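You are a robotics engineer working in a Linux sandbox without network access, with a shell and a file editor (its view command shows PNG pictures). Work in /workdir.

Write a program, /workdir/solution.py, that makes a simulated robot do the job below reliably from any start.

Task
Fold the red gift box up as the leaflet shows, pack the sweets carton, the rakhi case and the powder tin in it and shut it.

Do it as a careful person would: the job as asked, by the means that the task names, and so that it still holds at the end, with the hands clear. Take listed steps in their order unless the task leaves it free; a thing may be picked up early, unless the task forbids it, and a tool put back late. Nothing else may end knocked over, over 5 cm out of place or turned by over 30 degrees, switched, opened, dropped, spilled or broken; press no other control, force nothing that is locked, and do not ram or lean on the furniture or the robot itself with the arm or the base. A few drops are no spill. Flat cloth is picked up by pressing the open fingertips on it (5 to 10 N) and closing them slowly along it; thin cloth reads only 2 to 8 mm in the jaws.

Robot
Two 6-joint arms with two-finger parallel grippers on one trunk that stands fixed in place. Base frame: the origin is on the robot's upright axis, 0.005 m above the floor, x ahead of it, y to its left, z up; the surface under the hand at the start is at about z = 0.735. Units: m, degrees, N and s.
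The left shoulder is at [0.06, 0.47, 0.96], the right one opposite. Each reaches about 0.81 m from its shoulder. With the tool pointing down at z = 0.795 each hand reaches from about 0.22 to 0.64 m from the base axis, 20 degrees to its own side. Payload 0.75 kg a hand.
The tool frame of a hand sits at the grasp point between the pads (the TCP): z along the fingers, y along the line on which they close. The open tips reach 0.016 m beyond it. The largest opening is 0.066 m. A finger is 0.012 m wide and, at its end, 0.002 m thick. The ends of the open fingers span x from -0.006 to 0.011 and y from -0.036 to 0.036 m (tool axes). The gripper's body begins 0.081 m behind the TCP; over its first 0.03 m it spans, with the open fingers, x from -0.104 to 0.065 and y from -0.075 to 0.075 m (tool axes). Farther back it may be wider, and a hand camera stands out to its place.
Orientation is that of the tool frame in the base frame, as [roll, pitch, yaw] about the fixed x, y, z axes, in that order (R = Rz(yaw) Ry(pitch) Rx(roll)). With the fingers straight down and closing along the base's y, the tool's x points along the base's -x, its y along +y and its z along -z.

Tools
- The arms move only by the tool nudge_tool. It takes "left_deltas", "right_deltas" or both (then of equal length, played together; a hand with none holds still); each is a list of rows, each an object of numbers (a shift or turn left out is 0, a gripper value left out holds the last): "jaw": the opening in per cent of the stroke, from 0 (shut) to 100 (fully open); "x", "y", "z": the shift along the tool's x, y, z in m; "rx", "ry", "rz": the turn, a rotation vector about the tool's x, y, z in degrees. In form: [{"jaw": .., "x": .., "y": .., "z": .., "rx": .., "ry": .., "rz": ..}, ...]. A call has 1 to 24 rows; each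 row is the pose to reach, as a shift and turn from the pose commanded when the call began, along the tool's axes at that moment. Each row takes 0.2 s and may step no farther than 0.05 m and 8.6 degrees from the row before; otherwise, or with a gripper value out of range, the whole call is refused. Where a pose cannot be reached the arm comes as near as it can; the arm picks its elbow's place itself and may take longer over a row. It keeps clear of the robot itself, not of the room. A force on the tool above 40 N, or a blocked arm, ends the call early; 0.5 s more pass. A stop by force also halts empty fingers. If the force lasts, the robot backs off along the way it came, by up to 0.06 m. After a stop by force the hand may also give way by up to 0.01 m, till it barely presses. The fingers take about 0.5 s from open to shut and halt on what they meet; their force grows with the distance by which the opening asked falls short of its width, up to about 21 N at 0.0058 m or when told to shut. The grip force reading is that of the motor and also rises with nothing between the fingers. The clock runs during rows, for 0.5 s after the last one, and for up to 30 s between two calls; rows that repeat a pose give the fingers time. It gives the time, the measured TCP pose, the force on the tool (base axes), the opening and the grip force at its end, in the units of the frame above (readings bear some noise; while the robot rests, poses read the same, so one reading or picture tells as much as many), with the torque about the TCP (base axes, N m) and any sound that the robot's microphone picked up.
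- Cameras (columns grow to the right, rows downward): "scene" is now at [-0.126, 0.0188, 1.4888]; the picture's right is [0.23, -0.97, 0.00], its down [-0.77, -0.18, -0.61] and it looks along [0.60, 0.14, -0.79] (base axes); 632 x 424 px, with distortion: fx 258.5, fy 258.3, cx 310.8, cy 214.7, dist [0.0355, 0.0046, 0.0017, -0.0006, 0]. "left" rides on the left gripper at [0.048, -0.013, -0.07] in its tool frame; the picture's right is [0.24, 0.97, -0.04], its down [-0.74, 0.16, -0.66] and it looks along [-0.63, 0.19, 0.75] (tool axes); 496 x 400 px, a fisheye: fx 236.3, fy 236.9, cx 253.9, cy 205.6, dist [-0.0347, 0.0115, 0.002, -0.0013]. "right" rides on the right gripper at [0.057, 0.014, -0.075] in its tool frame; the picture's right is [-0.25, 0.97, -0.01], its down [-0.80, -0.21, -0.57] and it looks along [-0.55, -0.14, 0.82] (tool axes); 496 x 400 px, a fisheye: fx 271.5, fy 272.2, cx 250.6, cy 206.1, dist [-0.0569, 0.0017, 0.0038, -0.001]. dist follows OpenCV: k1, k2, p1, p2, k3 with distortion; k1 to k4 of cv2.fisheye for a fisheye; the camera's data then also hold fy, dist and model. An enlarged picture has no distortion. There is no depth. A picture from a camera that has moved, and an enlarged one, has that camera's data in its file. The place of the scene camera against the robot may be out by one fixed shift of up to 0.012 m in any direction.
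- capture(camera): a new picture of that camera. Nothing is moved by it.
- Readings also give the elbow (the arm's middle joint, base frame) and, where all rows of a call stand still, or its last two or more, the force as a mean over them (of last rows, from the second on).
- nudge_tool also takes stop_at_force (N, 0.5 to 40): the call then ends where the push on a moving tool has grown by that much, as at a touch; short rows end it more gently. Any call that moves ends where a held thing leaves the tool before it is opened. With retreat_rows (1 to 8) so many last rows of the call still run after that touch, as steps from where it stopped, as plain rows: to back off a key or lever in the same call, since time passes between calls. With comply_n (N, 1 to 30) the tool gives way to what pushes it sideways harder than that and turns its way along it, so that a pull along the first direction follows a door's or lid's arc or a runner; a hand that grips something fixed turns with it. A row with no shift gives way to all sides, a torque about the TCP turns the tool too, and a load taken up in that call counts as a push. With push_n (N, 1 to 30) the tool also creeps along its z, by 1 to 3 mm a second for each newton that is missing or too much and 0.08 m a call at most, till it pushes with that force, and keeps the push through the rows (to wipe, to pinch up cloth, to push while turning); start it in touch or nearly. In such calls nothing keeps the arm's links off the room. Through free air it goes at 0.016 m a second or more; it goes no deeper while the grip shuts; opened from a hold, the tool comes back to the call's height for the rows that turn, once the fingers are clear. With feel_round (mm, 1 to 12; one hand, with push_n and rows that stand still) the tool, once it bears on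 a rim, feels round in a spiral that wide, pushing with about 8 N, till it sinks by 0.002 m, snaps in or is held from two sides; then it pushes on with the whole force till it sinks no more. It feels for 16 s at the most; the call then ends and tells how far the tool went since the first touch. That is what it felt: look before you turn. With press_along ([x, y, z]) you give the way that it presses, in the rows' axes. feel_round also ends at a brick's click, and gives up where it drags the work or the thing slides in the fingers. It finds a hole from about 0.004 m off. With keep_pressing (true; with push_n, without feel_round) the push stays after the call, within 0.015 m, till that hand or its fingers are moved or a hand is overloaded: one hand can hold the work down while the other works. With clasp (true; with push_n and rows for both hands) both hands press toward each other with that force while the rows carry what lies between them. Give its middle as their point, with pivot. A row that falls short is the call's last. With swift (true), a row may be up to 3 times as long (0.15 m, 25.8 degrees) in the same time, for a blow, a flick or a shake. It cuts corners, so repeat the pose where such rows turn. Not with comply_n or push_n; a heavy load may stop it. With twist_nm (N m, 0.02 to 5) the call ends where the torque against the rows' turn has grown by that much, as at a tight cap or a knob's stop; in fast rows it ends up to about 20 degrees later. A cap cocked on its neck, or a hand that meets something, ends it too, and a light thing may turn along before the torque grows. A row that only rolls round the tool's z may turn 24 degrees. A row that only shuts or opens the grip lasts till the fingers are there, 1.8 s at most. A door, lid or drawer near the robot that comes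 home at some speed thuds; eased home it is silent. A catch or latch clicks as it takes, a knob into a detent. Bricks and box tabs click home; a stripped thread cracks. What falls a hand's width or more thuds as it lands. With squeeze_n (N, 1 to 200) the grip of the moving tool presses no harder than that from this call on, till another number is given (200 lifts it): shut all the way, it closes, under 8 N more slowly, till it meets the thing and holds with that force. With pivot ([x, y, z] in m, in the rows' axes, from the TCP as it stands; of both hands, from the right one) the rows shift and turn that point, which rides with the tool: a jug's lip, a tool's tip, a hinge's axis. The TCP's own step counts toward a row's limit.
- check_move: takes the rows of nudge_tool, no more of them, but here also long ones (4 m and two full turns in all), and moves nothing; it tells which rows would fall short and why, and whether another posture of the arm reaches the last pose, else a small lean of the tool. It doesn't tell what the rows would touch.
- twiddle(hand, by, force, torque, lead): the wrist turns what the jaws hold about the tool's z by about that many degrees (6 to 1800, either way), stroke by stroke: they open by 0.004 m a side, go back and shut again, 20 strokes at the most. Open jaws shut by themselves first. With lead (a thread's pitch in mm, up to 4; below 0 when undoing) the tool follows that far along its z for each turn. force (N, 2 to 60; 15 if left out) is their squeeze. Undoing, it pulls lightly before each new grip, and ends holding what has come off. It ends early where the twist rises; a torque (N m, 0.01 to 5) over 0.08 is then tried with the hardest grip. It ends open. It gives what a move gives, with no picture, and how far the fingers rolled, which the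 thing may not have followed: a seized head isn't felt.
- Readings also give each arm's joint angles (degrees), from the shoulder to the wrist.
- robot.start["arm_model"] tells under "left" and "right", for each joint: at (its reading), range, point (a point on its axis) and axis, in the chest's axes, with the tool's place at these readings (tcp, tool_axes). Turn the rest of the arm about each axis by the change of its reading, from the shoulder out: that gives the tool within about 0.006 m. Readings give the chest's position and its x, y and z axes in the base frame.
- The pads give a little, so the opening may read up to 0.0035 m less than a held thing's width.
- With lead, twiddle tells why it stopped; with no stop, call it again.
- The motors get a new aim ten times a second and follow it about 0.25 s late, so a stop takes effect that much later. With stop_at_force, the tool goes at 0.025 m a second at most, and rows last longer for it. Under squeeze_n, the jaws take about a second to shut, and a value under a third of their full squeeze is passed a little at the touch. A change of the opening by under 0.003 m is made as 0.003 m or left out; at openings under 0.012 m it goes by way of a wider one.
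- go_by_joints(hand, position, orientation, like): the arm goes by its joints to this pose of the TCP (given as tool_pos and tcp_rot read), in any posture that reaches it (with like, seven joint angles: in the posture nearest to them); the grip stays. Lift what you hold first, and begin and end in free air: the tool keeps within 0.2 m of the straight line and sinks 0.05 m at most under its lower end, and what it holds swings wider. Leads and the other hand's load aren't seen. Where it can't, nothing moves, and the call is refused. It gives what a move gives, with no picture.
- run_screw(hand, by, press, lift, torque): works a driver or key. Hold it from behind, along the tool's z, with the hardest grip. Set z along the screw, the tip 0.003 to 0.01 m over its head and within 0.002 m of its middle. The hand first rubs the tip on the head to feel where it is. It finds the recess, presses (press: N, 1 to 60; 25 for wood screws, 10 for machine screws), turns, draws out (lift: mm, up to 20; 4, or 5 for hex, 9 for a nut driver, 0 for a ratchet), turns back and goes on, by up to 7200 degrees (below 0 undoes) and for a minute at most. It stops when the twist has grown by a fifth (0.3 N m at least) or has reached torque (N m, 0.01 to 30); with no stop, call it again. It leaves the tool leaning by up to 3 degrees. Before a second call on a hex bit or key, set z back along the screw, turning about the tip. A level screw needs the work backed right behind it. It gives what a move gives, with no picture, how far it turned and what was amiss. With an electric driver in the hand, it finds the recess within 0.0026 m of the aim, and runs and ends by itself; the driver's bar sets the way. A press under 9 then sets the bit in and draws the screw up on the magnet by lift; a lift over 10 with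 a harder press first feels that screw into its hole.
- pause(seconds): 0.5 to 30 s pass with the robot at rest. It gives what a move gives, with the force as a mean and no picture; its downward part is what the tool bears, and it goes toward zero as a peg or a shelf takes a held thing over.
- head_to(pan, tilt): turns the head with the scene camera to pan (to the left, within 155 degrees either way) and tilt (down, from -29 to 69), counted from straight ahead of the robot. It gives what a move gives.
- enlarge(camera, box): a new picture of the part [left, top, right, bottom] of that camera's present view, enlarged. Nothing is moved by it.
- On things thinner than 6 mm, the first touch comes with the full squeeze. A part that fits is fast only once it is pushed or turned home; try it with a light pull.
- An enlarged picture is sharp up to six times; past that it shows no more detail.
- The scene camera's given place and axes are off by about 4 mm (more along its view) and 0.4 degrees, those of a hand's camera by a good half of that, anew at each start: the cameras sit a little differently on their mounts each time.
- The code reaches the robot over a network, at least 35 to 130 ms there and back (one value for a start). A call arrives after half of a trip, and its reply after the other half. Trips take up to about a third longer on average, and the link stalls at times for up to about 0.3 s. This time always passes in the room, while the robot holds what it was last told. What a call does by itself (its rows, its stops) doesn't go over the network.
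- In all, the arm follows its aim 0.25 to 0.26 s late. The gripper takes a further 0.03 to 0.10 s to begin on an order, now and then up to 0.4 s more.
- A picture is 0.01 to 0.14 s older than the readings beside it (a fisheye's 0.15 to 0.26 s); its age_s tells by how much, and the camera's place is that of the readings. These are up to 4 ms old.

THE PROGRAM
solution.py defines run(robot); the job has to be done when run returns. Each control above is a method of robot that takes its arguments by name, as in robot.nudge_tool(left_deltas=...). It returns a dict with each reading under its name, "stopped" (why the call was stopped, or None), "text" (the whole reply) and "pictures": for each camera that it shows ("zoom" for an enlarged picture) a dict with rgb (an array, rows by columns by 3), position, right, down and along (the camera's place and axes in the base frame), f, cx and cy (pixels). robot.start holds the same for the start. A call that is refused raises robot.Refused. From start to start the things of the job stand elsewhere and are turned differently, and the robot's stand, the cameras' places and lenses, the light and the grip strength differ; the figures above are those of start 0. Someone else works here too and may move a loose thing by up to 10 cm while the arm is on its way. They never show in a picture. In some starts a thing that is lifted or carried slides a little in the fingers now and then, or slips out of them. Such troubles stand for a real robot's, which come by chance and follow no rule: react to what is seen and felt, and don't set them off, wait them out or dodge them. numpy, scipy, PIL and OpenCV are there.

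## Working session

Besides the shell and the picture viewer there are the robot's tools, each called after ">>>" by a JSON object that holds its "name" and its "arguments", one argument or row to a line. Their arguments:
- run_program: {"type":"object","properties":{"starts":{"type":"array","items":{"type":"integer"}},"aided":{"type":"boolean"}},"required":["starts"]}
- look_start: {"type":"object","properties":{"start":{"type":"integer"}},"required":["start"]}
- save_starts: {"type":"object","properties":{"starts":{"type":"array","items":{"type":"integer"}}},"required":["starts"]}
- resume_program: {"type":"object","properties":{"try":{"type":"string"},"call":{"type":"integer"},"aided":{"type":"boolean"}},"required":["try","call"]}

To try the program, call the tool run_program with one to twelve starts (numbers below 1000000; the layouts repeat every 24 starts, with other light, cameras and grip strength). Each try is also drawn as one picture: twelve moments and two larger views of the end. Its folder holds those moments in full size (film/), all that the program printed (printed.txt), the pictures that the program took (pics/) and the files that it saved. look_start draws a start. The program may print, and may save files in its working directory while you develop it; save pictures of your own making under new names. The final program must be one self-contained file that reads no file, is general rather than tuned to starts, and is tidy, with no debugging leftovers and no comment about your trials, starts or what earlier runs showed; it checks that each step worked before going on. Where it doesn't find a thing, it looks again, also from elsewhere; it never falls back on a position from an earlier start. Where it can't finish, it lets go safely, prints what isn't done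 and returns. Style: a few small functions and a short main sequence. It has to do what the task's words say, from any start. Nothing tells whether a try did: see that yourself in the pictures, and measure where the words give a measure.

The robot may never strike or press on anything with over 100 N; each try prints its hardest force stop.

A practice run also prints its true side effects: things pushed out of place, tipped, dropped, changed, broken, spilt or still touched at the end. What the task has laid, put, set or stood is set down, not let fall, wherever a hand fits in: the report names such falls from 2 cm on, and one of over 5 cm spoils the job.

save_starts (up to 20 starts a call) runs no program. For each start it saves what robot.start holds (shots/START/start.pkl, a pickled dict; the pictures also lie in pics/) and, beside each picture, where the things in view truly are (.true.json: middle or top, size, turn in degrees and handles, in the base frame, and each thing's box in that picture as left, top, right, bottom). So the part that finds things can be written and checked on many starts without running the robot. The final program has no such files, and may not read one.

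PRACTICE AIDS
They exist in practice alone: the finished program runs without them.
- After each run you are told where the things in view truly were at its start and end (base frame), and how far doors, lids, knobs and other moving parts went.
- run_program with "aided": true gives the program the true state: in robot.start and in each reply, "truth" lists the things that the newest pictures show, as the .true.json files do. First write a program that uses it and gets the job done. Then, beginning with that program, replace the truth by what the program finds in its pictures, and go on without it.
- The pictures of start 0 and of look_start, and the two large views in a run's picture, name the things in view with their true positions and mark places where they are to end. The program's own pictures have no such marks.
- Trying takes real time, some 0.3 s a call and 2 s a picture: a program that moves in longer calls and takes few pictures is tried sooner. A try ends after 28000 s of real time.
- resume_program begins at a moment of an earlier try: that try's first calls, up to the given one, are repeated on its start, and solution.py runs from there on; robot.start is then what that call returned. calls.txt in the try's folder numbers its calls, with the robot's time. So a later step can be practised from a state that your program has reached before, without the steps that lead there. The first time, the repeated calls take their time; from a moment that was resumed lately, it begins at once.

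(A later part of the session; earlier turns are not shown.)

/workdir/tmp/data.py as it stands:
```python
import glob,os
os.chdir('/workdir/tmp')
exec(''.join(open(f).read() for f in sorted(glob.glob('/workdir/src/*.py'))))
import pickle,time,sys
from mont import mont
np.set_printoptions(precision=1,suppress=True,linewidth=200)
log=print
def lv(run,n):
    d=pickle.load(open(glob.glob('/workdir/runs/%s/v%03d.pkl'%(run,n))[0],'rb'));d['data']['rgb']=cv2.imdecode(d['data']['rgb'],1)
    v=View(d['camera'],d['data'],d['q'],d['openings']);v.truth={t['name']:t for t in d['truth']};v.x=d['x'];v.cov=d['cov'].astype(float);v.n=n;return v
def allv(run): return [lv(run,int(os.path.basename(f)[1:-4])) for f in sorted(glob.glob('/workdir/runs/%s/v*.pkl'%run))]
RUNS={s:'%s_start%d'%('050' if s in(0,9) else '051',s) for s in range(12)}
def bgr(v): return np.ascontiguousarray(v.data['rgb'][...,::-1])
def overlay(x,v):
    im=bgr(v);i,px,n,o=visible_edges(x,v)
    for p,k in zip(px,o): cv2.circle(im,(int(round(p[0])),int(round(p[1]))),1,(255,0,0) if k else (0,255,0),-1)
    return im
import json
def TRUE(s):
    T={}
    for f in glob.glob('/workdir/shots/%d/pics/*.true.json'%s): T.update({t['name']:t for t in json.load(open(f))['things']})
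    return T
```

```bash
cd /workdir && cat src/e_work.py src/f_fold.py
```

```text
# ---------------------------------------------------------------- working on the box, with poses in its frame

# What a hand has to do: any one of some ways, each a list of poses, taken either way round.
Need = namedtuple("Need", "hand opening ways")
SIDES = {"far side": pose((91, 0, CARD / 2), rot(-90 * Z)), "near side": pose((-91, 0, CARD / 2), rot(90 * Z))}
DWELL = 7


def folded(angles):
    return panel_frames(np.eye(4), angles)


def astride(point, opening=0, tilt=0):
    """Jaws that close along y, tilted about x, with the fingertip of lesser y on a point (the other for a negative opening)."""
    return pose(point, rot(X * tilt)) @ pose(Y * opening / 2, DOWN)


def choose(rig, need, boxes, other=None):
    """The way that leaves the most room with the box at some poses: its cramp and its poses."""
    ways = [[T @ flip for T in way] for way in need.ways for flip in FLIPS]
    cramps = [rig.cramp(need.hand, [box @ T for box in boxes for T in way], need.opening, other) for way in ways]
    return min(cramps), ways[np.argmin(cramps)]


def best_way(rig, need, beside=()):
    """The poses of the way that leaves the most room, also to the other hand at some poses."""
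    box = rig.belief.box
    return choose(rig, need, [box], rig.other_arm(need.hand, [box @ T for T in beside]))[1]


def follow(rig, hand, *path, push=(0, 0, 0), **options):
    box = rig.belief.box
    rig.move(hand, *[box @ T for T in path], push=box[:3, :3] @ push, **options)


def approach(rig, hand, T, jaw):
    """Go to a pose in free air, and make sure from there that the box is still in its place."""
    rig.travel(hand, rig.belief.box @ T, jaw=jaw, rest=1)
    require(rig.look(hand) < 15, "the box was moved")


def press(rig, need, force, beside=()):
    """Hold the box down; returns the hand's pose."""
    T = best_way(rig, need, beside)[0]
    approach(rig, need.hand, raised(T, 60), need.opening)
    follow(rig, need.hand, raised(T, 12))
    rig.settle(need.hand, 1.2)
    follow(rig, need.hand, T, step=4, push=-force * Z)
    return T


def side_grip(rig, name, y=0):
    """The pose for pinching a side that stands."""
    return pose(Y * y) @ SIDES[name] @ pose(R=rot(X * (rig.belief.angles[name] - 90))) @ astride(25 * Z)


def slide(rig, goal, grips):
    """Pinch a side and slide the box to another pose."""
    rig.park("left")
    grip = choose(rig, grips, [rig.belief.box, goal])[1][0]
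    approach(rig, "right", raised(grip, 55), 36)
    follow(rig, "right", grip, step=15)
    rig.grip("right", 0)
    start = rig.belief.box
    rig.belief.x[[0, 1, 5]] = *goal[:2, 3], bearing(goal[:3, 0])
    rig.move("right", *[blend(start, goal, t) @ raised(grip, 2) for t in np.linspace(0, 1, 5)], goal @ grip, step=10)
    rig.grip("right", 30)
    rig.withdraw("right", 70)
    rig.look("right", shift=10)


def make_room(rig, *needs):
    """If the hands would be cramped where the box is, and a side stands to take it by, slide it to a better place."""
    belief = rig.belief
    grips = Need("right", 36, [[side_grip(rig, name)] for name in SIDES if belief.angles[name] > 65])
    points = apply(inv(belief.box), edges_in_space(belief.x)[0][::3])
    borne = np.r_[PANELS["floor"][1], [(0, -200, 0), (0, points[:, 1].max(), 0)]]

    def clearances(box):
        return np.array([block.distance(apply(box, points)).min() + 10 for block in [DECK, *rig.blocks.values()]]
                        + [rig.on_table(apply(box, borne)) + PLENTY])

    def moved(change):
        return belief.box @ pose([*change[:2], 0], rot(Z * change[2] / 3))

    def cost(change):
        lacking = np.maximum(PLENTY - clearances(belief.box), 0)
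        passing = np.min([clearances(moved(t * change)) + (1 - t) * lacking for t in (1 / 3, 2 / 3, 1)], axis=0)
        return 3 * shortfall(passing) + 10 * norm(change) + sum(choose(rig, need, [moved(change)])[0] for need in [grips, *needs])

    for _ in range(3 if grips.ways else 0):
        start = min(np.array(list(product((0, -70, 50), (0, -60, 60), (0, -60, 60)))), key=cost)
        best = minimize(cost, start, method="Nelder-Mead", options={"initial_simplex": start + 25 * np.eye(4, 3), "maxfev": 70})
        if best.fun > 0.7 * cost(np.zeros(3)) - 1500:
            return
        slide(rig, moved(best.x), grips)


def ramp(start, end, n=12):
    """States of the creases on the way from one to another."""
    return [start | {name: start[name] + t * (end[name] - start[name]) for name in end} for t in np.linspace(0, 1, n)]


def crease(rig, hand, name, grip, peak, rest):
    """Carry a pinched panel until its creases are overbent, let them take a set, bring it back to about that and let go."""
    angles = rig.belief.angles
    for key in rest:
        rig.belief.expect(key, rest[key], 8)
    follow(rig, hand, *[folded(state)[name] @ grip for state in ramp(angles, peak)], step=10)
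    rig.wait(DWELL)
    follow(rig, hand, *[folded(state)[name] @ grip for state in ramp(angles | peak, rest, 6)], step=12)
    rig.grip(hand, 26)
    rig.withdraw(hand, 60)


def bending(rig, name, grips, peak):
    states = ramp(rig.belief.angles, peak, 5)
    return Need("right", 20, [[folded(state)[name] @ grip for state in states] for grip in grips])


def bend(rig, name, grips, peak, rest):
    """Pinch a panel that stands free at one of some grips, given on the flat blank, and crease it."""
    def panel():
        return folded(rig.belief.angles)[name]

    grip = inv(panel()) @ best_way(rig, bending(rig, name, grips, peak))[0]
    approach(rig, "right", panel() @ grip @ pose(-55 * Z), 32)
    follow(rig, "right", panel() @ grip @ pose(-35 * Z), panel() @ grip, step=15)
    rig.grip("right", 0, 10)
    crease(rig, "right", name, grip, peak, rest)
    rig.look("right", doubts=[name])


# ---------------------------------------------------------------- folding

WALL = 52


def rocking(name, tilt, opening=66, height=0):
    """Jaws astride a flat side, with the inner fingertip on the floor."""
    return SIDES[name] @ astride((0, -7, CARD / 2 + height), opening, tilt)


def sweeping(name, angle, radius, below=0):
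    """Open jaws with the outer fingertip under a side."""
    return SIDES[name] @ astride(rot(X * angle) @ Y * radius - Z * below, -66)


def lift_edge(rig, name, angle):
    """Pinch between a side's edge and the floor and rock the hand, so that the side stays part way up."""
    def span(more):
        return 7 + WALL * np.cos(np.radians(angle + more))

    wide, down = min(66, span(5) + 6), -22 * Z
    rig.belief.expect(name, 0.5 * angle + 15, 10)
    follow(rig, "right", rocking(name, -1.9, wide, 12), jaw=wide)
    follow(rig, "right", rocking(name, -1.9, wide, 5), step=5)
    rig.settle("right")
    follow(rig, "right", rocking(name, -1.9, wide), step=3, push=down)
    follow(rig, "right", rocking(name, -1.9, span(5)), step=3, push=down, jaw=span(25) - 7, squeeze=7, rest=4)
    follow(rig, "right", rocking(name, 14, span(5)), step=1.5, push=down)
    follow(rig, "right", rocking(name, 40, span(17) - 2), step=3, push=down)
    rig.wait(4)
    follow(rig, "right", rocking(name, 40, wide), step=3, push=down, jaw=[wide], squeeze=7)
    follow(rig, "right", rocking(name, 40, wide, 25))


def push_over(rig, name, start):
    """Sweep a half raised side past upright with the outer finger, and let its crease take a set."""
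    under = min(18, WALL * np.sin(np.radians(start)) - 3)
    rig.belief.expect(name, 85, 6)
    follow(rig, "right", sweeping(name, start, WALL + 8, -30), sweeping(name, start, WALL + 8, under + 3), step=15)
    path = [sweeping(name, angle, WALL - 1, np.interp(angle, (start, 90), (under, 9))) for angle in np.linspace(start, 90, 7)]
    follow(rig, "right", *path, *[sweeping(name, angle, WALL - 9) for angle in np.linspace(100, 150, 5)], step=9)
    rig.wait(DWELL)
    follow(rig, "right", sweeping(name, 110, WALL - 9), sweeping(name, 80, WALL - 7), sweeping(name, 78, WALL + 30), step=15)


def raise_sides(rig):
    needs = {name: Need("right", 66, [[rocking(name, 0), rocking(name, 40), sweeping(name, 150, WALL - 9)]]) for name in SIDES}
    for name in sorted(SIDES, key=lambda name: choose(rig, needs[name], [rig.belief.box])[0]):
        for _ in range(8):
            if rig.belief.angles[name] < 20:
                make_room(rig, needs[name])
            approach(rig, "right", raised(best_way(rig, needs[name])[0], 45 + rig.belief.angles[name] / 2), 66)
            angle = max(0, rig.belief.angles[name])
            if angle > 72:
                break
            (lift_edge if angle < 22 else push_over)(rig, name, angle)
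        require(angle > 72, f"the {name} doesn't stay up")


def ear_grips(name):
    side, end = np.sign(PANELS[name][1][2, :2])
    return [pose((122 * side, 118 * end, CARD / 2), np.c_[side * Y, -Z, -side * X] @ rot(Y * lean * side * end)) for lean in (20, 0)]


def ear_needs(rig, end):
    return {name: bending(rig, name, ear_grips(name), {name: 145}) for name in (f"far {end} ear", f"near {end} ear")}


def turn_ears(rig, end, hold):
    """Turn the two ears at one end in, to a little under a right angle, while the left hand holds the box."""
    needs = ear_needs(rig, end)
    make_room(rig, hold._replace(ways=hold.ways[:3]), *needs.values())
    rig.park("right")
    press(rig, hold, 14, [raised(T, height) for need in needs.values() for T in best_way(rig, need) for height in (0, 55)])
    for name in needs:
        side = PANELS[name][0]
        for peak in 143, 152, 160:
            if rig.belief.angles[name] < 74:
                bend(rig, name, ear_grips(name), {name: peak, side: 90}, {name: 85, side: rig.belief.angles[side]})
        require(74 <= rig.belief.angles[name], f"the {name} doesn't stay in")
    rig.park("left")


def front_point(front, slope, radius, below=0, x=-50):
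    """A point of the inner wall, which has some slope, when the front wall is raised by an angle."""
    return np.array([x, 74.5, CARD / 2]) + rot(X * front) @ Y * 57 + rot(X * slope) @ [0, radius, -below]


def rolled(angle):
    return about(91 * X, Y * angle)


ROLL = 28
ON_INNER_WALL = Need("left", 0, [[pose((x, 168, CARD), attitude(azimuth, lean, roll))]
                                 for x, lean, azimuth, roll in product((0, -65, 65), (30, 18), (-75, -100, -50), (0, 90, 45))])
TAKING_INNER_WALL = Need("left", 56, [[rolled(ROLL) @ astride((-50, 160, 3), 0, -58), astride(front_point(0, 50, 29), 0, -40),
                                       astride(front_point(70, 50, 29), 0, -40)]])
ON_FLOOR = Need("right", 66, [[astride((x, -105, CARD), 66)] for x in (-35, -15)])


def lifting(rig):
    return Need("right", 36, [[rolled(angle) @ side_grip(rig, "near side", -20) for angle in (0, ROLL)]])


def bring_in_left(rig):
    """Bring the box to where both hands can work on its front, and calibrate the left arm there."""
    make_room(rig, TAKING_INNER_WALL, ON_FLOOR, lifting(rig), *ear_needs(rig, "front").values())
    rig.park("right")
    calibrate(rig, "left")


def take_inner_wall(rig):
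    """The right hand lifts the box by its near side, so that the left one can pinch the inner wall and set the box down by it."""
    belief, grip = rig.belief, best_way(rig, lifting(rig))[0]
    approach(rig, "right", raised(grip, 55), 36)
    follow(rig, "right", grip, step=15)
    rig.grip("right", 0)
    follow(rig, "right", *[rolled(angle) @ grip for angle in np.linspace(0, ROLL, 5)], step=10)
    try:
        beneath = best_way(rig, TAKING_INNER_WALL)[0]
        rig.travel("left", belief.box @ pose(60 * Y) @ beneath, jaw=56)
        follow(rig, "left", beneath, step=15)
        follow(rig, "left", rolled(ROLL) @ astride((-50, 157, 12), 0, -58), step=5, jaw=[22])
        require(rig.grip("left", 0, 14) > 0.4, "the left hand missed the inner wall")
    except Failed:
        follow(rig, "left", pose((0, 60, 30)) @ inv(belief.box) @ rig.aimed("left"), jaw=50)
        follow(rig, "right", rolled(ROLL / 2) @ grip, grip, step=10)
        raise
    rig.grip("right", 30)
    rig.withdraw("right", 50)
    follow(rig, "left", rolled(ROLL / 2) @ astride(front_point(0, 45, 29), 0, -45), astride(front_point(0, 50, 29), 0, -40), step=8)
    for name, angle in ("front", 2), ("rim", 2), ("inner", 45):
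        belief.expect(name, angle, 2)
    rig.look(shift=10)


def raise_front(rig):
    """Carry the front wall up by the inner wall, so that it stays part way up."""
    if rig.belief.angles["front"] < 24:
        make_room(rig, TAKING_INNER_WALL, ON_FLOOR, lifting(rig))
        take_inner_wall(rig)
        press(rig, ON_FLOOR, 20)
        x = (inv(rig.belief.box) @ rig.aimed("left"))[0, 3]
        crease(rig, "left", "inner", astride((x, 160.4, CARD / 2), 0, -90),
               {"front": 72, "rim": 0, "inner": -22}, {"front": 40, "rim": 0, "inner": 8})
        rig.look("left", doubts=["front"])
    require(rig.belief.angles["front"] >= 24, "the front wall doesn't stay up")


def curling(front, slope, radius):
    """Pose and opening with the upper fingertip behind the inner wall and the lower one outside the front wall."""
    point = front_point(front, slope, radius, 1, -55)
    opening = max(30, (77.5 - point[1]) / np.cos(np.radians(40)))
    return astride(point, opening, -40), opening


def on_rim(x, lean, cant=0, pitch=0):
    """Shut fingers that lie aslant on the front wall's rim, with the box pitched up on its front edge."""
    rim = np.array([x, 75.25, 0]) + rot(-X * pitch) @ Z * 53.5
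    return about(rim, rot(-X * lean) @ Y * cant) @ astride(rim + [0, -15, -4.5], 0, -lean)


CURL = [curling(*stage) for stage in ((55, 75, 30), (72, 100, 40), (83, 130, 42), (85, 160, 38), (86, 180, 34))]
ROLLING = Need("left", 44, [[T for T, _ in CURL[::2]]])
CLAMPING = Need("right", 34, [[astride((56, 45, z), 34) for z in (95, 14)]])
ON_CREST = Need("left", 0, [[raised(on_rim(-55, 48, cant), 2)] for cant in (0, 15, -15)])
ON_RIM = Need("left", 0, [[on_rim(x, 52, cant)] for x in (-20, -45) for cant in (0, 15, -15)])


def latch(rig):
    """With the rolled wall pinched and pressed down, ease the pinch until the tabs spring into their slots."""
    crest = press(rig, ON_CREST, 10)
    for opening, force in (7.5, 26), (8.1, 28), (6.9, 30), (8.7, 30), (7.5, 34), (8.1, 34):
        follow(rig, "left", crest, step=4, push=-force * Z, rest=3)
        if "click" not in rig.heard:
            rig.grip("right", opening)
        if rig.heard.count("click") > 1:
            return
        follow(rig, "left", crest, step=4, push=-6 * Z, rest=2)
        rig.grip("right", 0)
    require("click" in rig.heard, "the inner wall's tabs don't click home")


def lock_front(rig):
    """Push the front wall up, roll the inner wall over the ears and click its tabs home."""
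    belief = rig.belief
    raise_front(rig)
    make_room(rig, ROLLING, ON_FLOOR, CLAMPING, ON_CREST)
    if not norm(rig.push["right"]):
        press(rig, ON_FLOOR, 20)
    clamp = best_way(rig, CLAMPING, [CURL[-1][0]])
    start = best_way(rig, ROLLING, clamp)[0]
    approach(rig, "left", pose((0, 70, -20)) @ start, 30)
    follow(rig, "left", astride((-55, 190, 50), 30, -40), astride((-55, 150, 50), 30, -40), step=9)
    follow(rig, "left", *[T for T, _ in CURL], jaw=[opening for _, opening in CURL], step=7)
    rig.travel("right", belief.box @ clamp[0], jaw=34)
    rig.settle("right", 1.2)
    rig.heard = ""
    follow(rig, "right", astride((56, 45, 25), 34), step=6)
    follow(rig, "left", pose((0, 5, 10)) @ CURL[-1][0], pose((0, 50, 50)) @ CURL[-1][0])
    rig.grip("right", 13)
    follow(rig, "right", clamp[1], step=4)
    rig.grip("right", 0)
    belief.x[:3] = apply(belief.box, -10 * Y)
    for name, angle in TRAY.items():
        belief.expect(name, angle, 1)
    latch(rig)
    rig.park("left")
    rig.grip("right", 26)
    rig.withdraw("right", 90)
    rig.look("right", doubts=["front"])
    require(belief.angles["front"] > 84, "the front wall sprang open")


TRAY = {name: 89.7 for name in ("front", "rim", "inner", *SIDES, "far front ear", "near front ear")}
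FLAP_GRIP = pose((0, -293, CARD / 2), attitude(90, 90, -90))
PITCH = 18
LID_PEAK = {"back": 90, "lid": 30, "flap": 0}
TAKING_FLAP = Need("right", 50, [[pose((0, -290, 85), attitude(90, 55, -90)), folded({"back": 50, "lid": 17})["flap"] @ FLAP_GRIP,
                                  folded(LID_PEAK)["flap"] @ FLAP_GRIP]])
WING_GRIPS = {name: [pose((122 * s, -234, CARD / 2), attitude(90 + s * lean, 90, 90)) for lean in (20, 35)]
              for name, s in (("far wing", 1), ("near wing", -1))}


def wing_needs(rig):
    angles = {"back": 37, "lid": 16}
    return [Need("right", 20, [[folded(angles | {name: angle})[name] @ grip for angle in (0, 70, 146)] for grip in grips])
            for name, grips in WING_GRIPS.items()]


def raise_back(rig):
    """The left hand tips the tray on its front edge, so that the right one can pinch the flap and raise the back wall by it."""
    def pitch(*angles):
        for angle in angles:
            shift = (on_rim(0, 0, 0, angle) - on_rim(0, 0))[:3, 3]
            follow(rig, "left", pose(shift) @ rim, step=3, push=rot(-X * (max(angle, 3) - 3)) @ Z * -15)

    belief = rig.belief
    if belief.angles["back"] < 24:
        make_room(rig, ON_RIM, TAKING_FLAP, *wing_needs(rig))
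        rig.travel("right", belief.box @ pose((0, -80, 45)) @ best_way(rig, TAKING_FLAP)[0], jaw=50)
        rim = press(rig, ON_RIM, 15)
        pitch(PITCH / 3, PITCH * 2 / 3, PITCH)
        for name, angle in ("pitch", PITCH - 2), ("back", -3), ("lid", -1), ("flap", -1), ("far wing", 0), ("near wing", 0):
            belief.expect(name, angle + belief.angles.get(name, 0), 3)
        rig.look("right")
        R = attitude(90, 55, -90)
        end = apply(inv(belief.box) @ belief.frames["flap"], (0, -313.3, CARD / 2))
        belief.expect("pitch", 0, 0.01)
        require(end[2] > 45, "the tray didn't tip")
        follow(rig, "right", pose(end - 25 * R[:, 2], R), pose(end + 20 * R[:, 2], R), step=15)
        rig.grip("right", 0, 12)
        for name, angle in ("back", 25), ("lid", 8), ("flap", 5):
            belief.expect(name, angle, 3)
        follow(rig, "right", folded(belief.angles)["flap"] @ FLAP_GRIP, step=12)
        pitch(PITCH / 2, 0)
        crease(rig, "right", "flap", FLAP_GRIP, LID_PEAK, {"back": 42, "lid": 17, "flap": 0})
        rig.look("right", doubts=["back"])
    require(belief.angles["back"] >= 24, "the back wall doesn't stay up")


def crease_lid(rig):
    """Fold the lid's wings and its flap in."""
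    belief = rig.belief
    raise_back(rig)
    for name, enough in [("far wing", 78), ("near wing", 78), ("flap", 52)]:
        for more in 0, 8, 16:
            if belief.angles[name] < enough:
                if not norm(rig.push["left"]):
                    make_room(rig, ON_RIM, *wing_needs(rig))
                    press(rig, ON_RIM, 15)
                lid = {key: belief.angles[key] for key in ("back", "lid")}
                if name == "flap":
                    bend(rig, name, [pose((20, -298, CARD / 2), attitude(90, 90, 90))],
                         {key: angle - 4 for key, angle in lid.items()} | {name: 108 + more}, lid | {name: 63})
                else:
                    bend(rig, name, WING_GRIPS[name], {name: 147 + more}, lid | {name: 87})
        require(belief.angles[name] >= enough, f"the {name} doesn't stay in")
    rig.park("left")


def tucking(back, lid, flap, x=50):
    """Open jaws that span the lid's corner, one fingertip on the flap and the other finger on the lid."""
    point = apply(folded({"back": back, "lid": lid, "flap": flap})["flap"], (x, -296, 0))
    return astride(point, -58, min(50, 180 - back - lid - np.degrees(np.arcsin(27 * np.sin(np.radians(flap)) / 58))))


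def on_lid(lid, tilt):
    return astride(apply(folded({"back": 90, "lid": lid})["lid"], (50, -212, 0)), 58, tilt)


TIP_ON_RIM = Need("left", 0, [[pose((-55, 70, 53.5), attitude(azimuth, lean, 90))] for azimuth in (-65, -45) for lean in (36, 45)])
SHUTTING = Need("right", 58, [[tucking(37, 16, 60), tucking(72, 32, 65), tucking(89, 60, 100), tucking(89, 78, 106), on_lid(90, 0)]])


def shut(rig):
    """Carry the lid over by its corner, so that the wings slip in; bend the flap in behind the front wall; push the lid down."""
    belief = rig.belief
    crease_lid(rig)
    make_room(rig, TIP_ON_RIM, SHUTTING)
    way = best_way(rig, SHUTTING, TIP_ON_RIM.ways[0])
    approach(rig, "right", way[0] @ pose(-70 * Z), 58)
    rim = press(rig, TIP_ON_RIM, 12, way)
    back, lid, flap = (belief.angles[name] for name in ("back", "lid", "flap"))
    stages = [(54, 24, flap + 5), (72, 32, flap + 5), (82, 37, flap + 3), (89, 42, flap + 3), (90, 50, flap + 5),
              (90, 55, 85), (89, 60, 100), (88, 65, 112), (88, 71, 112), (88, 75, 112), (89, 78, 106)]
    follow(rig, "right", tucking(back, lid, flap) @ pose(-40 * Z))
    follow(rig, "right", tucking(back, lid, flap), *[tucking(*stage) for stage in stages], on_lid(78, 15), step=8)
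    follow(rig, "left", raised(rim, 7), pose((-30, 60, 47)) @ rim)
    follow(rig, "right", on_lid(90, 0), step=5, rest=3)
    for name in "back", "lid", "flap", *WING_GRIPS, "far back ear", "near back ear":
        belief.expect(name, 90, 3)
    rig.withdraw("right", 90)
    rig.park("left")
    rig.look("right", doubts=["lid", "flap", *WING_GRIPS])
    angles = belief.angles
    require(angles["back"] + angles["lid"] > 176, "the lid doesn't stay down")
    require(all(angles[name] > 75 for name in ["flap", *WING_GRIPS]), "the flap or a wing is outside")
```

```bash
cd /workdir && cat src/g_pack.py src/h_main.py dev/e1.py dev/devtools.py; cat mk lg
```

```text
# ---------------------------------------------------------------- packing

SLOTS = {"sweets carton": (0, -34, CARD), "rakhi case": (-30, 29, CARD), "powder tin": (36, 28, CARD)}
FINGER_GAP = 4


def obstacles(rig, name):
    """The box's standing panels and the other gifts, as blocks."""
    panels = [Block(T @ pose((corners.min(0) + corners.max(0)) / 2), np.ptp(corners, axis=0))
              for T, (parent, corners) in zip(rig.belief.frames.values(), PANELS.values()) if parent]
    return panels + [rig.blocks[other] for other in GIFTS if other != name]


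def turns(name):
    return [pose(R=rot(Z * angle)) for angle in range(0, 360, GIFTS[name].symmetry or 45)]


def holds(rig, name, frame):
    """For each hand and lean, the roomiest pose that holds a gift at a place: its cramp, and the pose."""
    blocks, opening, best = obstacles(rig, name), min(66, rig.blocks[name].size[1] + 2 * FINGER_GAP), {}
    for hand, lean in product(HANDS, (0, 12, -12, 25, -25, 40, -40)):
        options = []
        for turn in turns(name):
            T = frame @ turn @ pose(Z * (4 + abs(lean) / 15), attitude(0, lean))
            centres, radii = arm_balls(hand, joints(hand, T), opening)
            room = min((block.distance(centres) - radii).min() for block in blocks)
            options.append((rig.cramp(hand, [T, raised(T, 65)]) + shortfall(3 * room + 8) + 20 * abs(lean), T))
        best[hand, lean] = min(options, key=lambda option: option[0])
    return best


def transfer(starts, ends):
    """The best hold to carry a gift with from one place to another: cramp, hand and the poses at both."""
    key = min(starts, key=lambda key: starts[key][0] + ends[key][0])
    return starts[key][0] + ends[key][0], key[0], starts[key][1], ends[key][1]


def free_places(rig, name):
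    """Some places for a gift, wholly on the board or wholly on the table, that are in easy reach of both hands."""
    size, board, places = rig.blocks[name].size, rig.blocks["board"], []
    blocks = obstacles(rig, name) + [rig.blocks["leaflet"]]
    rim = outline(GIFTS["rakhi case"], size)[0][::4]
    for point, yaw in product(grid(range(260, 560, 20), np.arange(-220, 200, 20)).reshape(-1, 3), range(0, GIFTS[name].symmetry or 1, 45)):
        frame = pose(ground(rig, point, name), rot(Z * yaw))
        points = apply(frame, rim)
        edge = board.distance(points, 2)
        if (edge.max() < 0 or edge.min() > 14) and rig.on_table(points[::4]) > 0:
            room = min(block.distance(points + 12 * Z).min() for block in blocks)
            stretch = max(norm((point - SHOULDER[hand])[:2]) - reach for hand, reach in (("right", 540), ("left", 620)))
            places += [(max(stretch, 0) - 3 * min(room, 35), frame)] * bool(room > 12)
    chosen = []
    for _, frame in sorted(places, key=lambda place: place[0]):
        if all(norm((frame - other)[:3, 3]) + norm(rotvec(inv(frame) @ other)) > 50 for other in chosen):
            chosen.append(frame)
    return chosen[:6]


def plan_transfer(rig, name, slot):
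    """The next move of a gift: straight into its slot if that is easy, else to a place from which it is."""
    starts, ends = holds(rig, name, rig.blocks[name].frame), holds(rig, name, slot)
    plans = [transfer(starts, ends)]
    if plans[0][0] > min(cramp for cramp, _ in ends.values()) + 4000:
        for between in (holds(rig, name, frame) for frame in free_places(rig, name)):
            cramp, *move = transfer(starts, between)
            plans.append((cramp + transfer(between, ends)[0] + 2500, *move))
    return min(plans, key=lambda plan: plan[0])[1:]


def carry(rig, name, hand, end):
    """Carry a gift to a pose of the hand, no higher than it has to be to pass over what lies on the way."""
    start, radius = rig.aimed(hand), norm(rig.blocks[name].size[:2]) / 2 + 25
    path, edges = rig.across(hand, start, end, 20), edges_in_space(rig.belief.x)[0]
    walls = edges[edges[:, 2] < rig.belief.x[2] + WALL + 5]
    for T in path:
        T[2, 3] = walls[norm(walls[:, :2] - T[:2, 3], axis=1) < radius, 2].max(initial=rig.belief.x[2] + 28) + 19
    rig.move(hand, *path, step=21)
    rig.settle(hand, 1.2)
    rig.move(hand, raised(end, 8), step=12)
    rig.move(hand, raised(end, -1), step=3)


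def move_gift(rig, name, hand, start, end):
    """Pick a gift up, after a close look at it, and set it down elsewhere."""
    seen = rig.blocks[name]
    rig.park(HANDS[hand == "left"])
    rig.travel(hand, raised(start @ pose(-50 * Z), 25), jaw=66, rest=2)
    require(sight(rig, name, rig.view(hand), seen.frame[:3, 3], 16), f"the {name} was moved")
    frame = max((rig.blocks[name].frame @ turn for turn in turns(name)), key=lambda T: np.vdot(T[:3, :3], seen.frame[:3, :3]))
    frame[2, 3] = seen.frame[2, 3]
    start, width = frame @ inv(seen.frame) @ start, seen.size[1]
    rig.move(hand, raised(start, 24), jaw=min(66, width + 3 * FINGER_GAP))
    rig.settle(hand)
    rig.move(hand, start, step=6)
    require(abs(rig.grip(hand, 0, 7) - width) < 7, f"the fingers missed the {name}")
    try:
        carry(rig, name, hand, end)
    except Failed:
        if abs(rig.grip(hand, 0, 7) - width) < 7:
            carry(rig, name, hand, start)
        raise
    rig.grip(hand, min(66, width + 2 * FINGER_GAP), 7)
    rig.move(hand, raised(end, 70), step=15, rest=1)
    rig.blocks[name] = Block(end @ inv(start) @ frame, seen.size)


def in_slot(rig, name):
    return norm(apply(inv(rig.belief.box), rig.blocks[name].frame[:3, 3]) - SLOTS[name]) < 12


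def look_into_box(rig, names):
    """Whether the right hand's camera shows gifts in the box."""
    approach(rig, "right", best_way(rig, LOOKING_IN)[0], 66)
    view = rig.view("right")
    return all([sight(rig, name, view, apply(rig.belief.box, Z * CARD), 60) for name in names])


LOOKING_IN = Need("right", 66, [[pose((0, 0, 100), attitude(azimuth, 0))] for azimuth in (90, 0)])
PACKING = Need("right", 66, [[pose(slot, attitude(0, 0)) for slot in SLOTS.values()]])


def pack(rig, name):
    """Bring a gift into its slot, by way of a place between the hands if no one hold will do."""
    make_room(rig, PACKING)
    for _ in range(4):
        if not look_into_box(rig, [name]):
            find_gift(rig, name)
        if in_slot(rig, name):
            return
        move_gift(rig, name, *plan_transfer(rig, name, rig.belief.box @ pose(SLOTS[name])))
    raise Failed(f"the {name} isn't in its place")


# ---------------------------------------------------------------- the job

STEPS = [("find the box and the gifts", survey, []),
         ("raise the sides", raise_sides, list(SIDES)),
         ("bring the box between the hands", bring_in_left, []),
         ("turn the front ears in", lambda rig: turn_ears(rig, "front", ON_INNER_WALL), ["far front ear", "near front ear"]),
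         ("raise and lock the front wall", lock_front, ["front", "inner", "front", "inner"]),
         ("turn the back ears in", lambda rig: turn_ears(rig, "back", ON_RIM), ["far back ear", "near back ear"]),
         ("raise the back wall and crease the lid", crease_lid, ["back", "lid", "flap", *WING_GRIPS]),
         *[(f"pack the {name}", partial(pack, name=name), []) for name in GIFTS],
         ("shut the lid", shut, ["back", "lid", "flap", *WING_GRIPS])]


def let_go(rig):
    """Open the jaws a little, draw both hands back and park them."""
    for hand in HANDS:
        for _ in range(3):
            with suppress(Failed, rig.robot.Refused):
                if norm((rig.aimed(hand) - PARK[hand])[:3, 3]) > 60:
                    rig.grip(hand, rig.opening(hand) + 10 * (rig.opening(hand) > 0.4))
                    rig.withdraw(hand, 40)
                    rig.park(hand)
                rig.home(hand)
                break


def attempt(rig, step, creases):
    """Do a step; after a mishap let go, look at the creases that it works on, and try again. Returns the last complaint, if any."""
    complaint = None
    for _ in range(5):
        try:
            if complaint and rig.table is not None:
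                rig.belief.expect("pitch", 0, 0.01)
                for name in creases:
                    rig.belief.expect(name, rig.belief.angles[name], 15)
                rig.look(doubts=creases, shift=10)
            return step(rig)
        except (Failed, rig.robot.Refused) as mishap:
            complaint = str(mishap)
            let_go(rig)
    return complaint


def run(robot):
    rig = Rig(robot)
    for k, (_, step, creases) in enumerate(STEPS):
        if complaint := attempt(rig, step, creases):
            print(f"Stopped because {complaint}. Not done:", "; ".join(what for what, _, _ in STEPS[k:]))
            return
    let_go(rig)
    print("The box is folded, packed and shut.")
RESUME,LASTSTEP,TRIES=None,99,1
_let,_grip,_slide,_wait=let_go,Rig.grip,slide,Rig.wait
def let_go(rig):
    import sys
    e=sys.exc_info()
    if e[1]:
        log('MISHAP',e[1],[f.name for f in traceback.extract_tb(e[2])][1:]);MIS.append(1);save(rig,'mishap')
        if len(MIS)>=TRIES: tr(rig,'end','scene','');raise StopIteration
    _let(rig)
MIS=[]
def grip2(rig,h,w,*a):
    r=_grip(rig,h,w,*a);c=traceback.extract_stack()[-2].name
    if w==0 or c in('latch','lock_front'): log(' grip',c,h[0],w,fing(rig,h))
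    if c in('latch','lock_front'): tr(rig,'',h,'front','rim','inner')
    return r
def slide(rig,g,*a): log(' slide',g[:2,3],'%.0f'%bearing(g[:3,0]));_slide(rig,g,*a)
Rig.grip=grip2
def run(robot):
    rig=load(robot,'/workdir/runs/%s/state%d.pkl'%RESUME[:2]) if RESUME else Rig(Spy(robot))
    with suppress(StopIteration):
        for k,(w,step,creases) in list(enumerate(STEPS))[RESUME[2] if RESUME else 0:LASTSTEP+1]:
            if c:=attempt(rig,step,creases): print('stopped',w,c);return
            save(rig,'next step %d'%(k+1))
        let_go(rig);tr(rig,'end','scene','')
import pickle,time,traceback
np.set_printoptions(precision=1,suppress=True,linewidth=200)
TN={'front wall':'front','wall top':'rim','inner wall':'inner','back wall':'back','lid':'lid','lid flap':'flap'}
for a,b in(('left','far'),('right','near')):
    for c,d in(('side','side'),('front ear','front ear'),('back ear','back ear'),('lid wing','wing')): TN[a+' '+c]=b+' '+d
def log(*a):
    with open('log.txt','a') as f: print(*a,file=f)
def truth_of(r):
    A={TN[t['name'][13:]]:t['now'] for t in r.get('truth',[]) if t['name'][13:] in TN}
    b=[t for t in r.get('truth',[]) if t['name']=='red gift box']
    return A,(b and (*[round(1000*c) for c in b[0]['centre']],round(wrap(b[0]['yaw']+180)),b[0]['tilt']))
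def overlay(x,v):
    im=np.ascontiguousarray(v.data['rgb'][...,::-1]);i,px,n,o=visible_edges(x,v)
    for p,k in zip(px,o): im[int(round(p[1])),int(round(p[0]))]=(255,0,0) if k else (0,255,0)
    return im
class Spy:
    def __init__(s,r): s.r=r;s.start=r.start;s.Refused=r.Refused;s.last=r.start;s.n=0
    def __getattr__(s,k):
        def f(**a):
            s.n+=1;s.last=r=getattr(s.r,k)(**a)
            for l in r['text'].split('\n'):
                if any(w in l for w in('sound','heard','click','thud','short','stopp','microph')): log('  !!',s.n,l[:160])
            return r
        return f
def slim(v): return {k:w for k,w in v.__dict__.items() if k!='rgb'}
def fat(d): return View(d['camera'],d['data'],d['q'],d['openings'])
def save(rig,tag=''):
    d={k:v for k,v in rig.__dict__.items() if k not in('robot','belief','wide','blocks','reply')}
    pickle.dump(d|{'x':rig.belief.x,'cov':rig.belief.cov,'w':rig.wide and slim(rig.wide),'b':{k:(b.frame,b.size) for k,b in rig.blocks.items()}},open('state%d.pkl'%rig.robot.n,'wb'));log('== saved',rig.robot.n,tag,'t=%.0f'%rig.reply['time_s'])
def load(robot,path):
    rig=Rig(Spy(robot));d=pickle.load(open(path,'rb'));rig.belief.x=d.pop('x');rig.belief.cov=d.pop('cov');rig.wide=fat(d.pop('w'));rig.blocks={k:Block(*b) for k,b in d.pop('b',{}).items()};rig.__dict__.update(d)
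    rig.robot.n=int(path.split('state')[-1][:-4]);return rig
def fing(rig,h='right'):
    T=inv(rig.belief.box)@rig.tip(h);j=rig.opening(h);p=apply(T,[(0,j/2,0),(0,-j/2,0)])
    return '%s %s w%.1f F%.1f %s'%(p[0],p[1],j,rig.reply[h+'_grasp_force'],np.round(rig.reply[h+'_force']).astype(int))
def tr(rig,tag,cam,*names):
    rig.overview() if cam=='scene' else rig.view(cam)
    A,b=truth_of(rig.robot.last);log('  ',rig.robot.n,tag,{k:round(A[k]) for k in CREASES if k in A and (k in names or names==('',))},b)
_look,_view,_update=Rig.look,Rig.view,Belief.update
TRUTHS,SHARES,LAST=[],[],{}
def view2(rig,*a):
    v=_view(rig,*a);v.truth=rig.robot.last.get('truth',[]);v.x=rig.belief.x.copy();v.cov=rig.belief.cov.astype('f4');TRUTHS.append(truth_of(rig.robot.last))
    d=slim(v);d['data']=dict(d['data'],rgb=cv2.imencode('.png',d['data']['rgb'])[1]);pickle.dump(d,open('v%03d.pkl'%rig.robot.n,'wb'));return v
def update2(b,*a):
    s=_update(b,*a);SHARES.append(round(float(s),2));return s
def look2(rig,*cams,**k):
    TRUTHS.clear();SHARES.clear();bel=rig.belief
    try: return _look(rig,*cams,**k)
    finally:
        A={};b=None
        for a,bb in TRUTHS: A.update(a);b=bb or b
        show=[n for n,v in bel.angles.items() if abs(v-LAST.get(n,0))>3 or abs(A.get(n,v)-v)>4];LAST.update({n:bel.angles[n] for n in show})
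        log('   look',rig.robot.n,*SHARES,bel.x[[0,1,5]],b or '',' '.join('%s %.0f/%s'%(n,bel.angles[n],A.get(n,'?')) for n in show))
Rig.look,Rig.view,Belief.update=look2,view2,update2
#!/bin/bash
cat src/*.py dev/devtools.py "$@" > solution.py; python3 -c "import ast;ast.parse(open('/workdir/solution.py').read());exec(open('/workdir/solution.py').read())"
#!/bin/bash
d=$(ls -d runs/${1}*|tail -1); cat $d/log.txt | sed "s/'//g;s/front ear/fe/g;s/back ear/be/g;s/side/s/g;s/near /n/g;s/far /f/g;s/: / /g;s/  */ /g"
```

```bash
cd /workdir && cat src/b_wares.py dev/fake.py tmp/q.py; ls runs | tail -5
```

```text
# A kind of thing is known by the outline of its top, inside which a weighted sum of red, green and blue is the higher.
Kind = namedtuple("Kind", "sizes height symmetry tint cell enough")
GIFTS = {"sweets carton": Kind([(103, 49), (110, 52), (117, 55)], 20, 180, (0, 1, -1), 2, 0.6),
         "rakhi case": Kind([(52, 52), (57, 57)], 18, 90, (-1, 0.7, 0.3), 2, 0.6),
         "powder tin": Kind([(45, 45), (49, 49)], 19, 0, (-0.3, 0, 1), 2, 0.8)}
BOARD = Kind(list(product((266, 280, 294), (141, 151, 161))), 9, 180, (-1.5, -0.5, 2.4), 3, 0.45)
TIN_LABEL = 0.82
LEAFLET, LEAFLET_LEAN = np.array([120, 424, 400]), 30


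def outline(kind, size):
    """Points round a top, or round the pale label on a round one, and their inward normals."""
    if not kind.symmetry:
        out = np.array([rot(Z * angle)[0] for angle in range(0, 360, 6)])
        return out * size[0] / 2 * TIN_LABEL, -out
    corners = np.array([(1, 1, 0), (-1, 1, 0), (-1, -1, 0), (1, -1, 0), (1, 1, 0)]) * [*size[:2], 0] / 2
    rows = np.array([(a + unit(b - a) * t, np.cross(Z, unit(b - a)))
                     for a, b in zip(corners, corners[1:]) for t in np.arange(2, norm(b - a) - 1, 2)])
    return rows[:, 0], rows[:, 1]


def match_outline(tint, cell, shapes, turns):
    """Where on a map one of some outlines best follows its steps: score, shift from the middle, turn and number of the outline."""
    slope = np.nan_to_num(np.dstack(np.gradient(cv2.GaussianBlur(tint.astype(np.float32), (3, 3), 0))))
    slope /= norm(slope, axis=2, keepdims=True) + 5
    half = int(max(norm(points, axis=1).max() for points, _ in shapes) / cell) + 1
    matches = []
    for (k, (points, normals)), turn in product(enumerate(shapes), turns):
        template, R = np.zeros((2 * half + 1, 2 * half + 1, 2), np.float32), rot(Z * turn)[:2]
        np.add.at(template, tuple(np.round(R @ points.T / cell + half).astype(int)), normals @ R.T / len(points))
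        _, score, _, (j, i) = cv2.minMaxLoc(cv2.matchTemplate(slope, template, cv2.TM_CCORR))
        matches.append((score, [(i + half - len(tint) // 2) * cell, (j + half - len(tint) // 2) * cell, 0], turn, k))
    return max(matches)


def map_points(centre, reach, cell):
    steps = np.arange(-(reach // cell), reach // cell + 1) * cell
    return centre + grid(steps, steps)


def spot(x, view, kind, foot, reach):
    """The likeliest place of a thing near a point of the surface that it stands on."""
    points = map_points(foot + Z * kind.height, reach + int(norm(kind.sizes[-1]) / 2), kind.cell)
    _, shift, turn, k = match_outline(colours_at(x, view, points) @ kind.tint, kind.cell,
                                      [outline(kind, size) for size in kind.sizes], range(0, kind.symmetry or 1, 3))
    return Block(pose(foot + shift, rot(Z * turn)), [*kind.sizes[k], kind.height])


def refine(x, view, kind, block):
    """A block moved and scaled to fit a view, and the share of its outline that shows there."""
    points, normals = outline(kind, block.size)

    def changed(change):
        scale = 1 + change[3] / block.size[0]
        return Block(block.frame @ pose([*change[:2], 0], rot(Z * change[2] * bool(kind.symmetry))), block.size * [scale, scale, 1])

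    def steps(change, gap):
        new = changed(change)
        rings = points * new.size / block.size + Z * kind.height + np.multiply.outer([gap, -gap], normals)
        return np.subtract(*colours_at(x, view, apply(new.frame, rings)) @ kind.tint)

    def misfit(change, gaps):
        return -sum((s / (abs(s) + 20)).mean() for s in (steps(change, gap) for gap in gaps)) + (change[3] / 30) ** 2

    change = np.zeros(4)
    for gaps in (4, 2), (2, 0.7):
        change = minimize(misfit, change, (gaps,), "Nelder-Mead",
                          options={"initial_simplex": change + gaps[1] * np.eye(5, 4), "xatol": 0.05, "fatol": 1e-3}).x
    return changed(change), (steps(change, 1.5) > 10).mean()


def find_leaflet(x, view):
    """The leaflet, a pale board that stands behind the box, as a block that leans back from its foot; or None."""
    centre, cell = np.array([680, x[1], x[2]]), 3
    rgb = colours_at(x, view, map_points(centre, 450, cell))
    pale = 200 * rgb[..., 2] / (rgb.max(-1) + 1)
    pale[cv2.dilate(np.uint8(redness(rgb) > view.red), np.ones((3, 3))) > 0] = np.nan
    foot = grid([0], np.arange(-LEAFLET[1] / 2, LEAFLET[1] / 2, 2))[0]
    score, shift, turn, _ = match_outline(pale, cell, [(foot, foot * 0 + X)], np.arange(-45, 45, 1.5))
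    frame = pose(centre + shift, rot(Z * turn) @ rot(Y * LEAFLET_LEAN)) @ pose(X * LEAFLET[0] / 2)
    return Block(frame, LEAFLET + 20 * Y) if score > 0.3 else None

"""Dry run: a perfect robot without physics or pictures, to check reach and margins. usage: fake.py layouts..."""
import sys,traceback
sys.path.insert(0,'/workdir/tmp');exec(open('/workdir/tmp/data.py').read())
WHY=['q2lo','q1','q2hi','q4','q35','reach','table','deck']
def layout(s):
    f='/workdir/tmp/layout%d.pkl'%s
    if not os.path.exists(f):
        V=allv(RUNS[s]);x=V[-1].x;v=V[0];B={'leaflet':find_leaflet(x,v)}
        for n,k in GIFTS.items(): B[n]=refine(x,v,k,spot(x,v,k,np.array([500,0,x[2]+9]),450))[0]
        B['board']=spot(x,v,BOARD,B['rakhi case'].frame[:3,3]-9*Z,90)
        pickle.dump((x,{k:(b.frame,b.size) for k,b in B.items()}),open(f,'wb'))
    x,B=pickle.load(open(f,'rb'));return x,{k:Block(*b) for k,b in B.items()}
class Fake:
    class Refused(Exception): pass
    start=pickle.load(open('/workdir/shots/0/start.pkl','rb'))
def send(rig,hand,rows,**o):
    T=chain(hand,rig.aim[hand])[0]@pose(-TCP_TO_TIP);r=rig.reply
    r[hand+'_tool_pos']=T[:3,3]/1000;r[hand+'_tcp_rot']=Rotation.from_matrix(T[:3,:3]).as_euler('xyz',degrees=True)
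    other=rig.other_arm(hand);m=[];names=[f.name for f in traceback.extract_stack()[2:-1] if f.name not in('follow','move','<lambda>')]
    for C,j in rows:
        if j is not None: r[hand+'_grip_width']=max(j,1.4,rig.blocks[rig.gift].size[1] if 'move_gift' in names else 0)/1000
        q=joints(hand,C);q=q+sag_and_friction(hand,q,rig.push[hand])[0];T=true_tip(rig.belief.x,hand,q)
        m.append(min(zip(rig.margins(hand,T,rig.opening(hand),other),WHY+list(rig.blocks)+['arm'])))
        if 'travel' in names or 'move_gift' in names:
            c,rad=arm_balls(hand,joints(hand,T),rig.opening(hand));m.append((min((b.distance(c)-rad).min() for b in obstacles(rig,'')[:14])+4,'BOX'))
    if min(m)[0]<LIM:
        k=(hand[0],min(m)[1],'/'.join(names[-3:]));TIGHT[k]=min(TIGHT.get(k,99),round(min(m)[0]))
    rig.command[hand]=rows[-1][0];rig.t+=len(rows)*.2+.6;rig.heard='click click'
Rig.send=send;Rig.look=lambda *a,**k:1;Rig.wait=lambda r,s:setattr(r,'t',r.t+s);Rig.view=lambda *a,**k:None
Rig.home=lambda r,h:(r.restart(h,PARK[h]),r.aim.update({h:joints(h,PARK[h])}),r.send(h,[(PARK[h],None)]))
def calibrate(rig,hand):
    for p in LOOKOUTS[hand]: rig.travel(hand,lookout(rig,hand,*p),jaw=66,rest=2)
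    rig.park(hand)
def sight(rig,name,view,point,reach): rig.gift=name;return norm(rig.blocks[name].frame[:3,3]-point)<reach
find_gift=lambda *a:0
_s,_mg=slide,move_gift
def slide(rig,goal,g): _s(rig,goal,g);OUT.append('%s>%s'%(traceback.extract_stack()[-3].name,rig.belief.x[[0,1,5]].round().astype(int)))
def move_gift(rig,n,h,a,b): _mg(rig,n,h,a,b);OUT.append('%s:%s%.0f%s'%(n[-4:],h[0],np.degrees(np.arccos(-a[2,2]*.99999)),'' if in_slot(rig,n) else b[:2,3].round().astype(int)))
LIM=4
def dry(tag,x,B):
    global TIGHT,OUT
    TIGHT={};OUT=[];rig=Rig(Fake());rig.reply=dict(rig.reply);rig.t=0;rig.belief.x=x;rig.blocks=B;t=time.time()
    rig.table=cv2.convexHull(np.float32(np.r_[edges_in_space(x)[0],B['board'].footprint(),B['leaflet'].footprint()][:,:2]))
    OUT.append(str(x[[0,1,5]].round().astype(int)))
    for h in HANDS: rig.home(h)
    calibrate(rig,'right')
    try:
        for w,step,_ in STEPS[1:]: step(rig)
    except Failed as e: OUT.append('FAILED %s'%e)
    print(tag,*OUT,'t=%.0f cpu=%.0f'%(rig.t,time.time()-t));print('    ','; '.join('%s %s %s %d'%(*k,v) for k,v in TIGHT.items()),flush=True)
if __name__=='__main__':
    for s in sys.argv[1:]: dry(s,*layout(int(s)))
__name__='x';exec(open('/workdir/dev/fake.py').read())
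x,B=layout(0);rig=Rig(Fake());x[20:]=0;rig.belief.x=x
def show(tag,need,box,other=None):
    for i,way in enumerate(need.ways):
        for f,F in enumerate(FLIPS):
            m=np.min([rig.margins(need.hand,box@T@F,need.opening,other) for T in way],0);print(tag,i,f,*['%s %.0f'%(w,v) for w,v in zip(WHY+['arm'],m) if v<25],'|',joints(need.hand,box@way[-1]@F).round())
def balls(h,box,Ts,w): return [np.concatenate(p) for p in zip(*[arm_balls(h,joints(h,box@T),w) for T in Ts])]
051_start4
051_start5
051_start6
051_start7
051_start8
```

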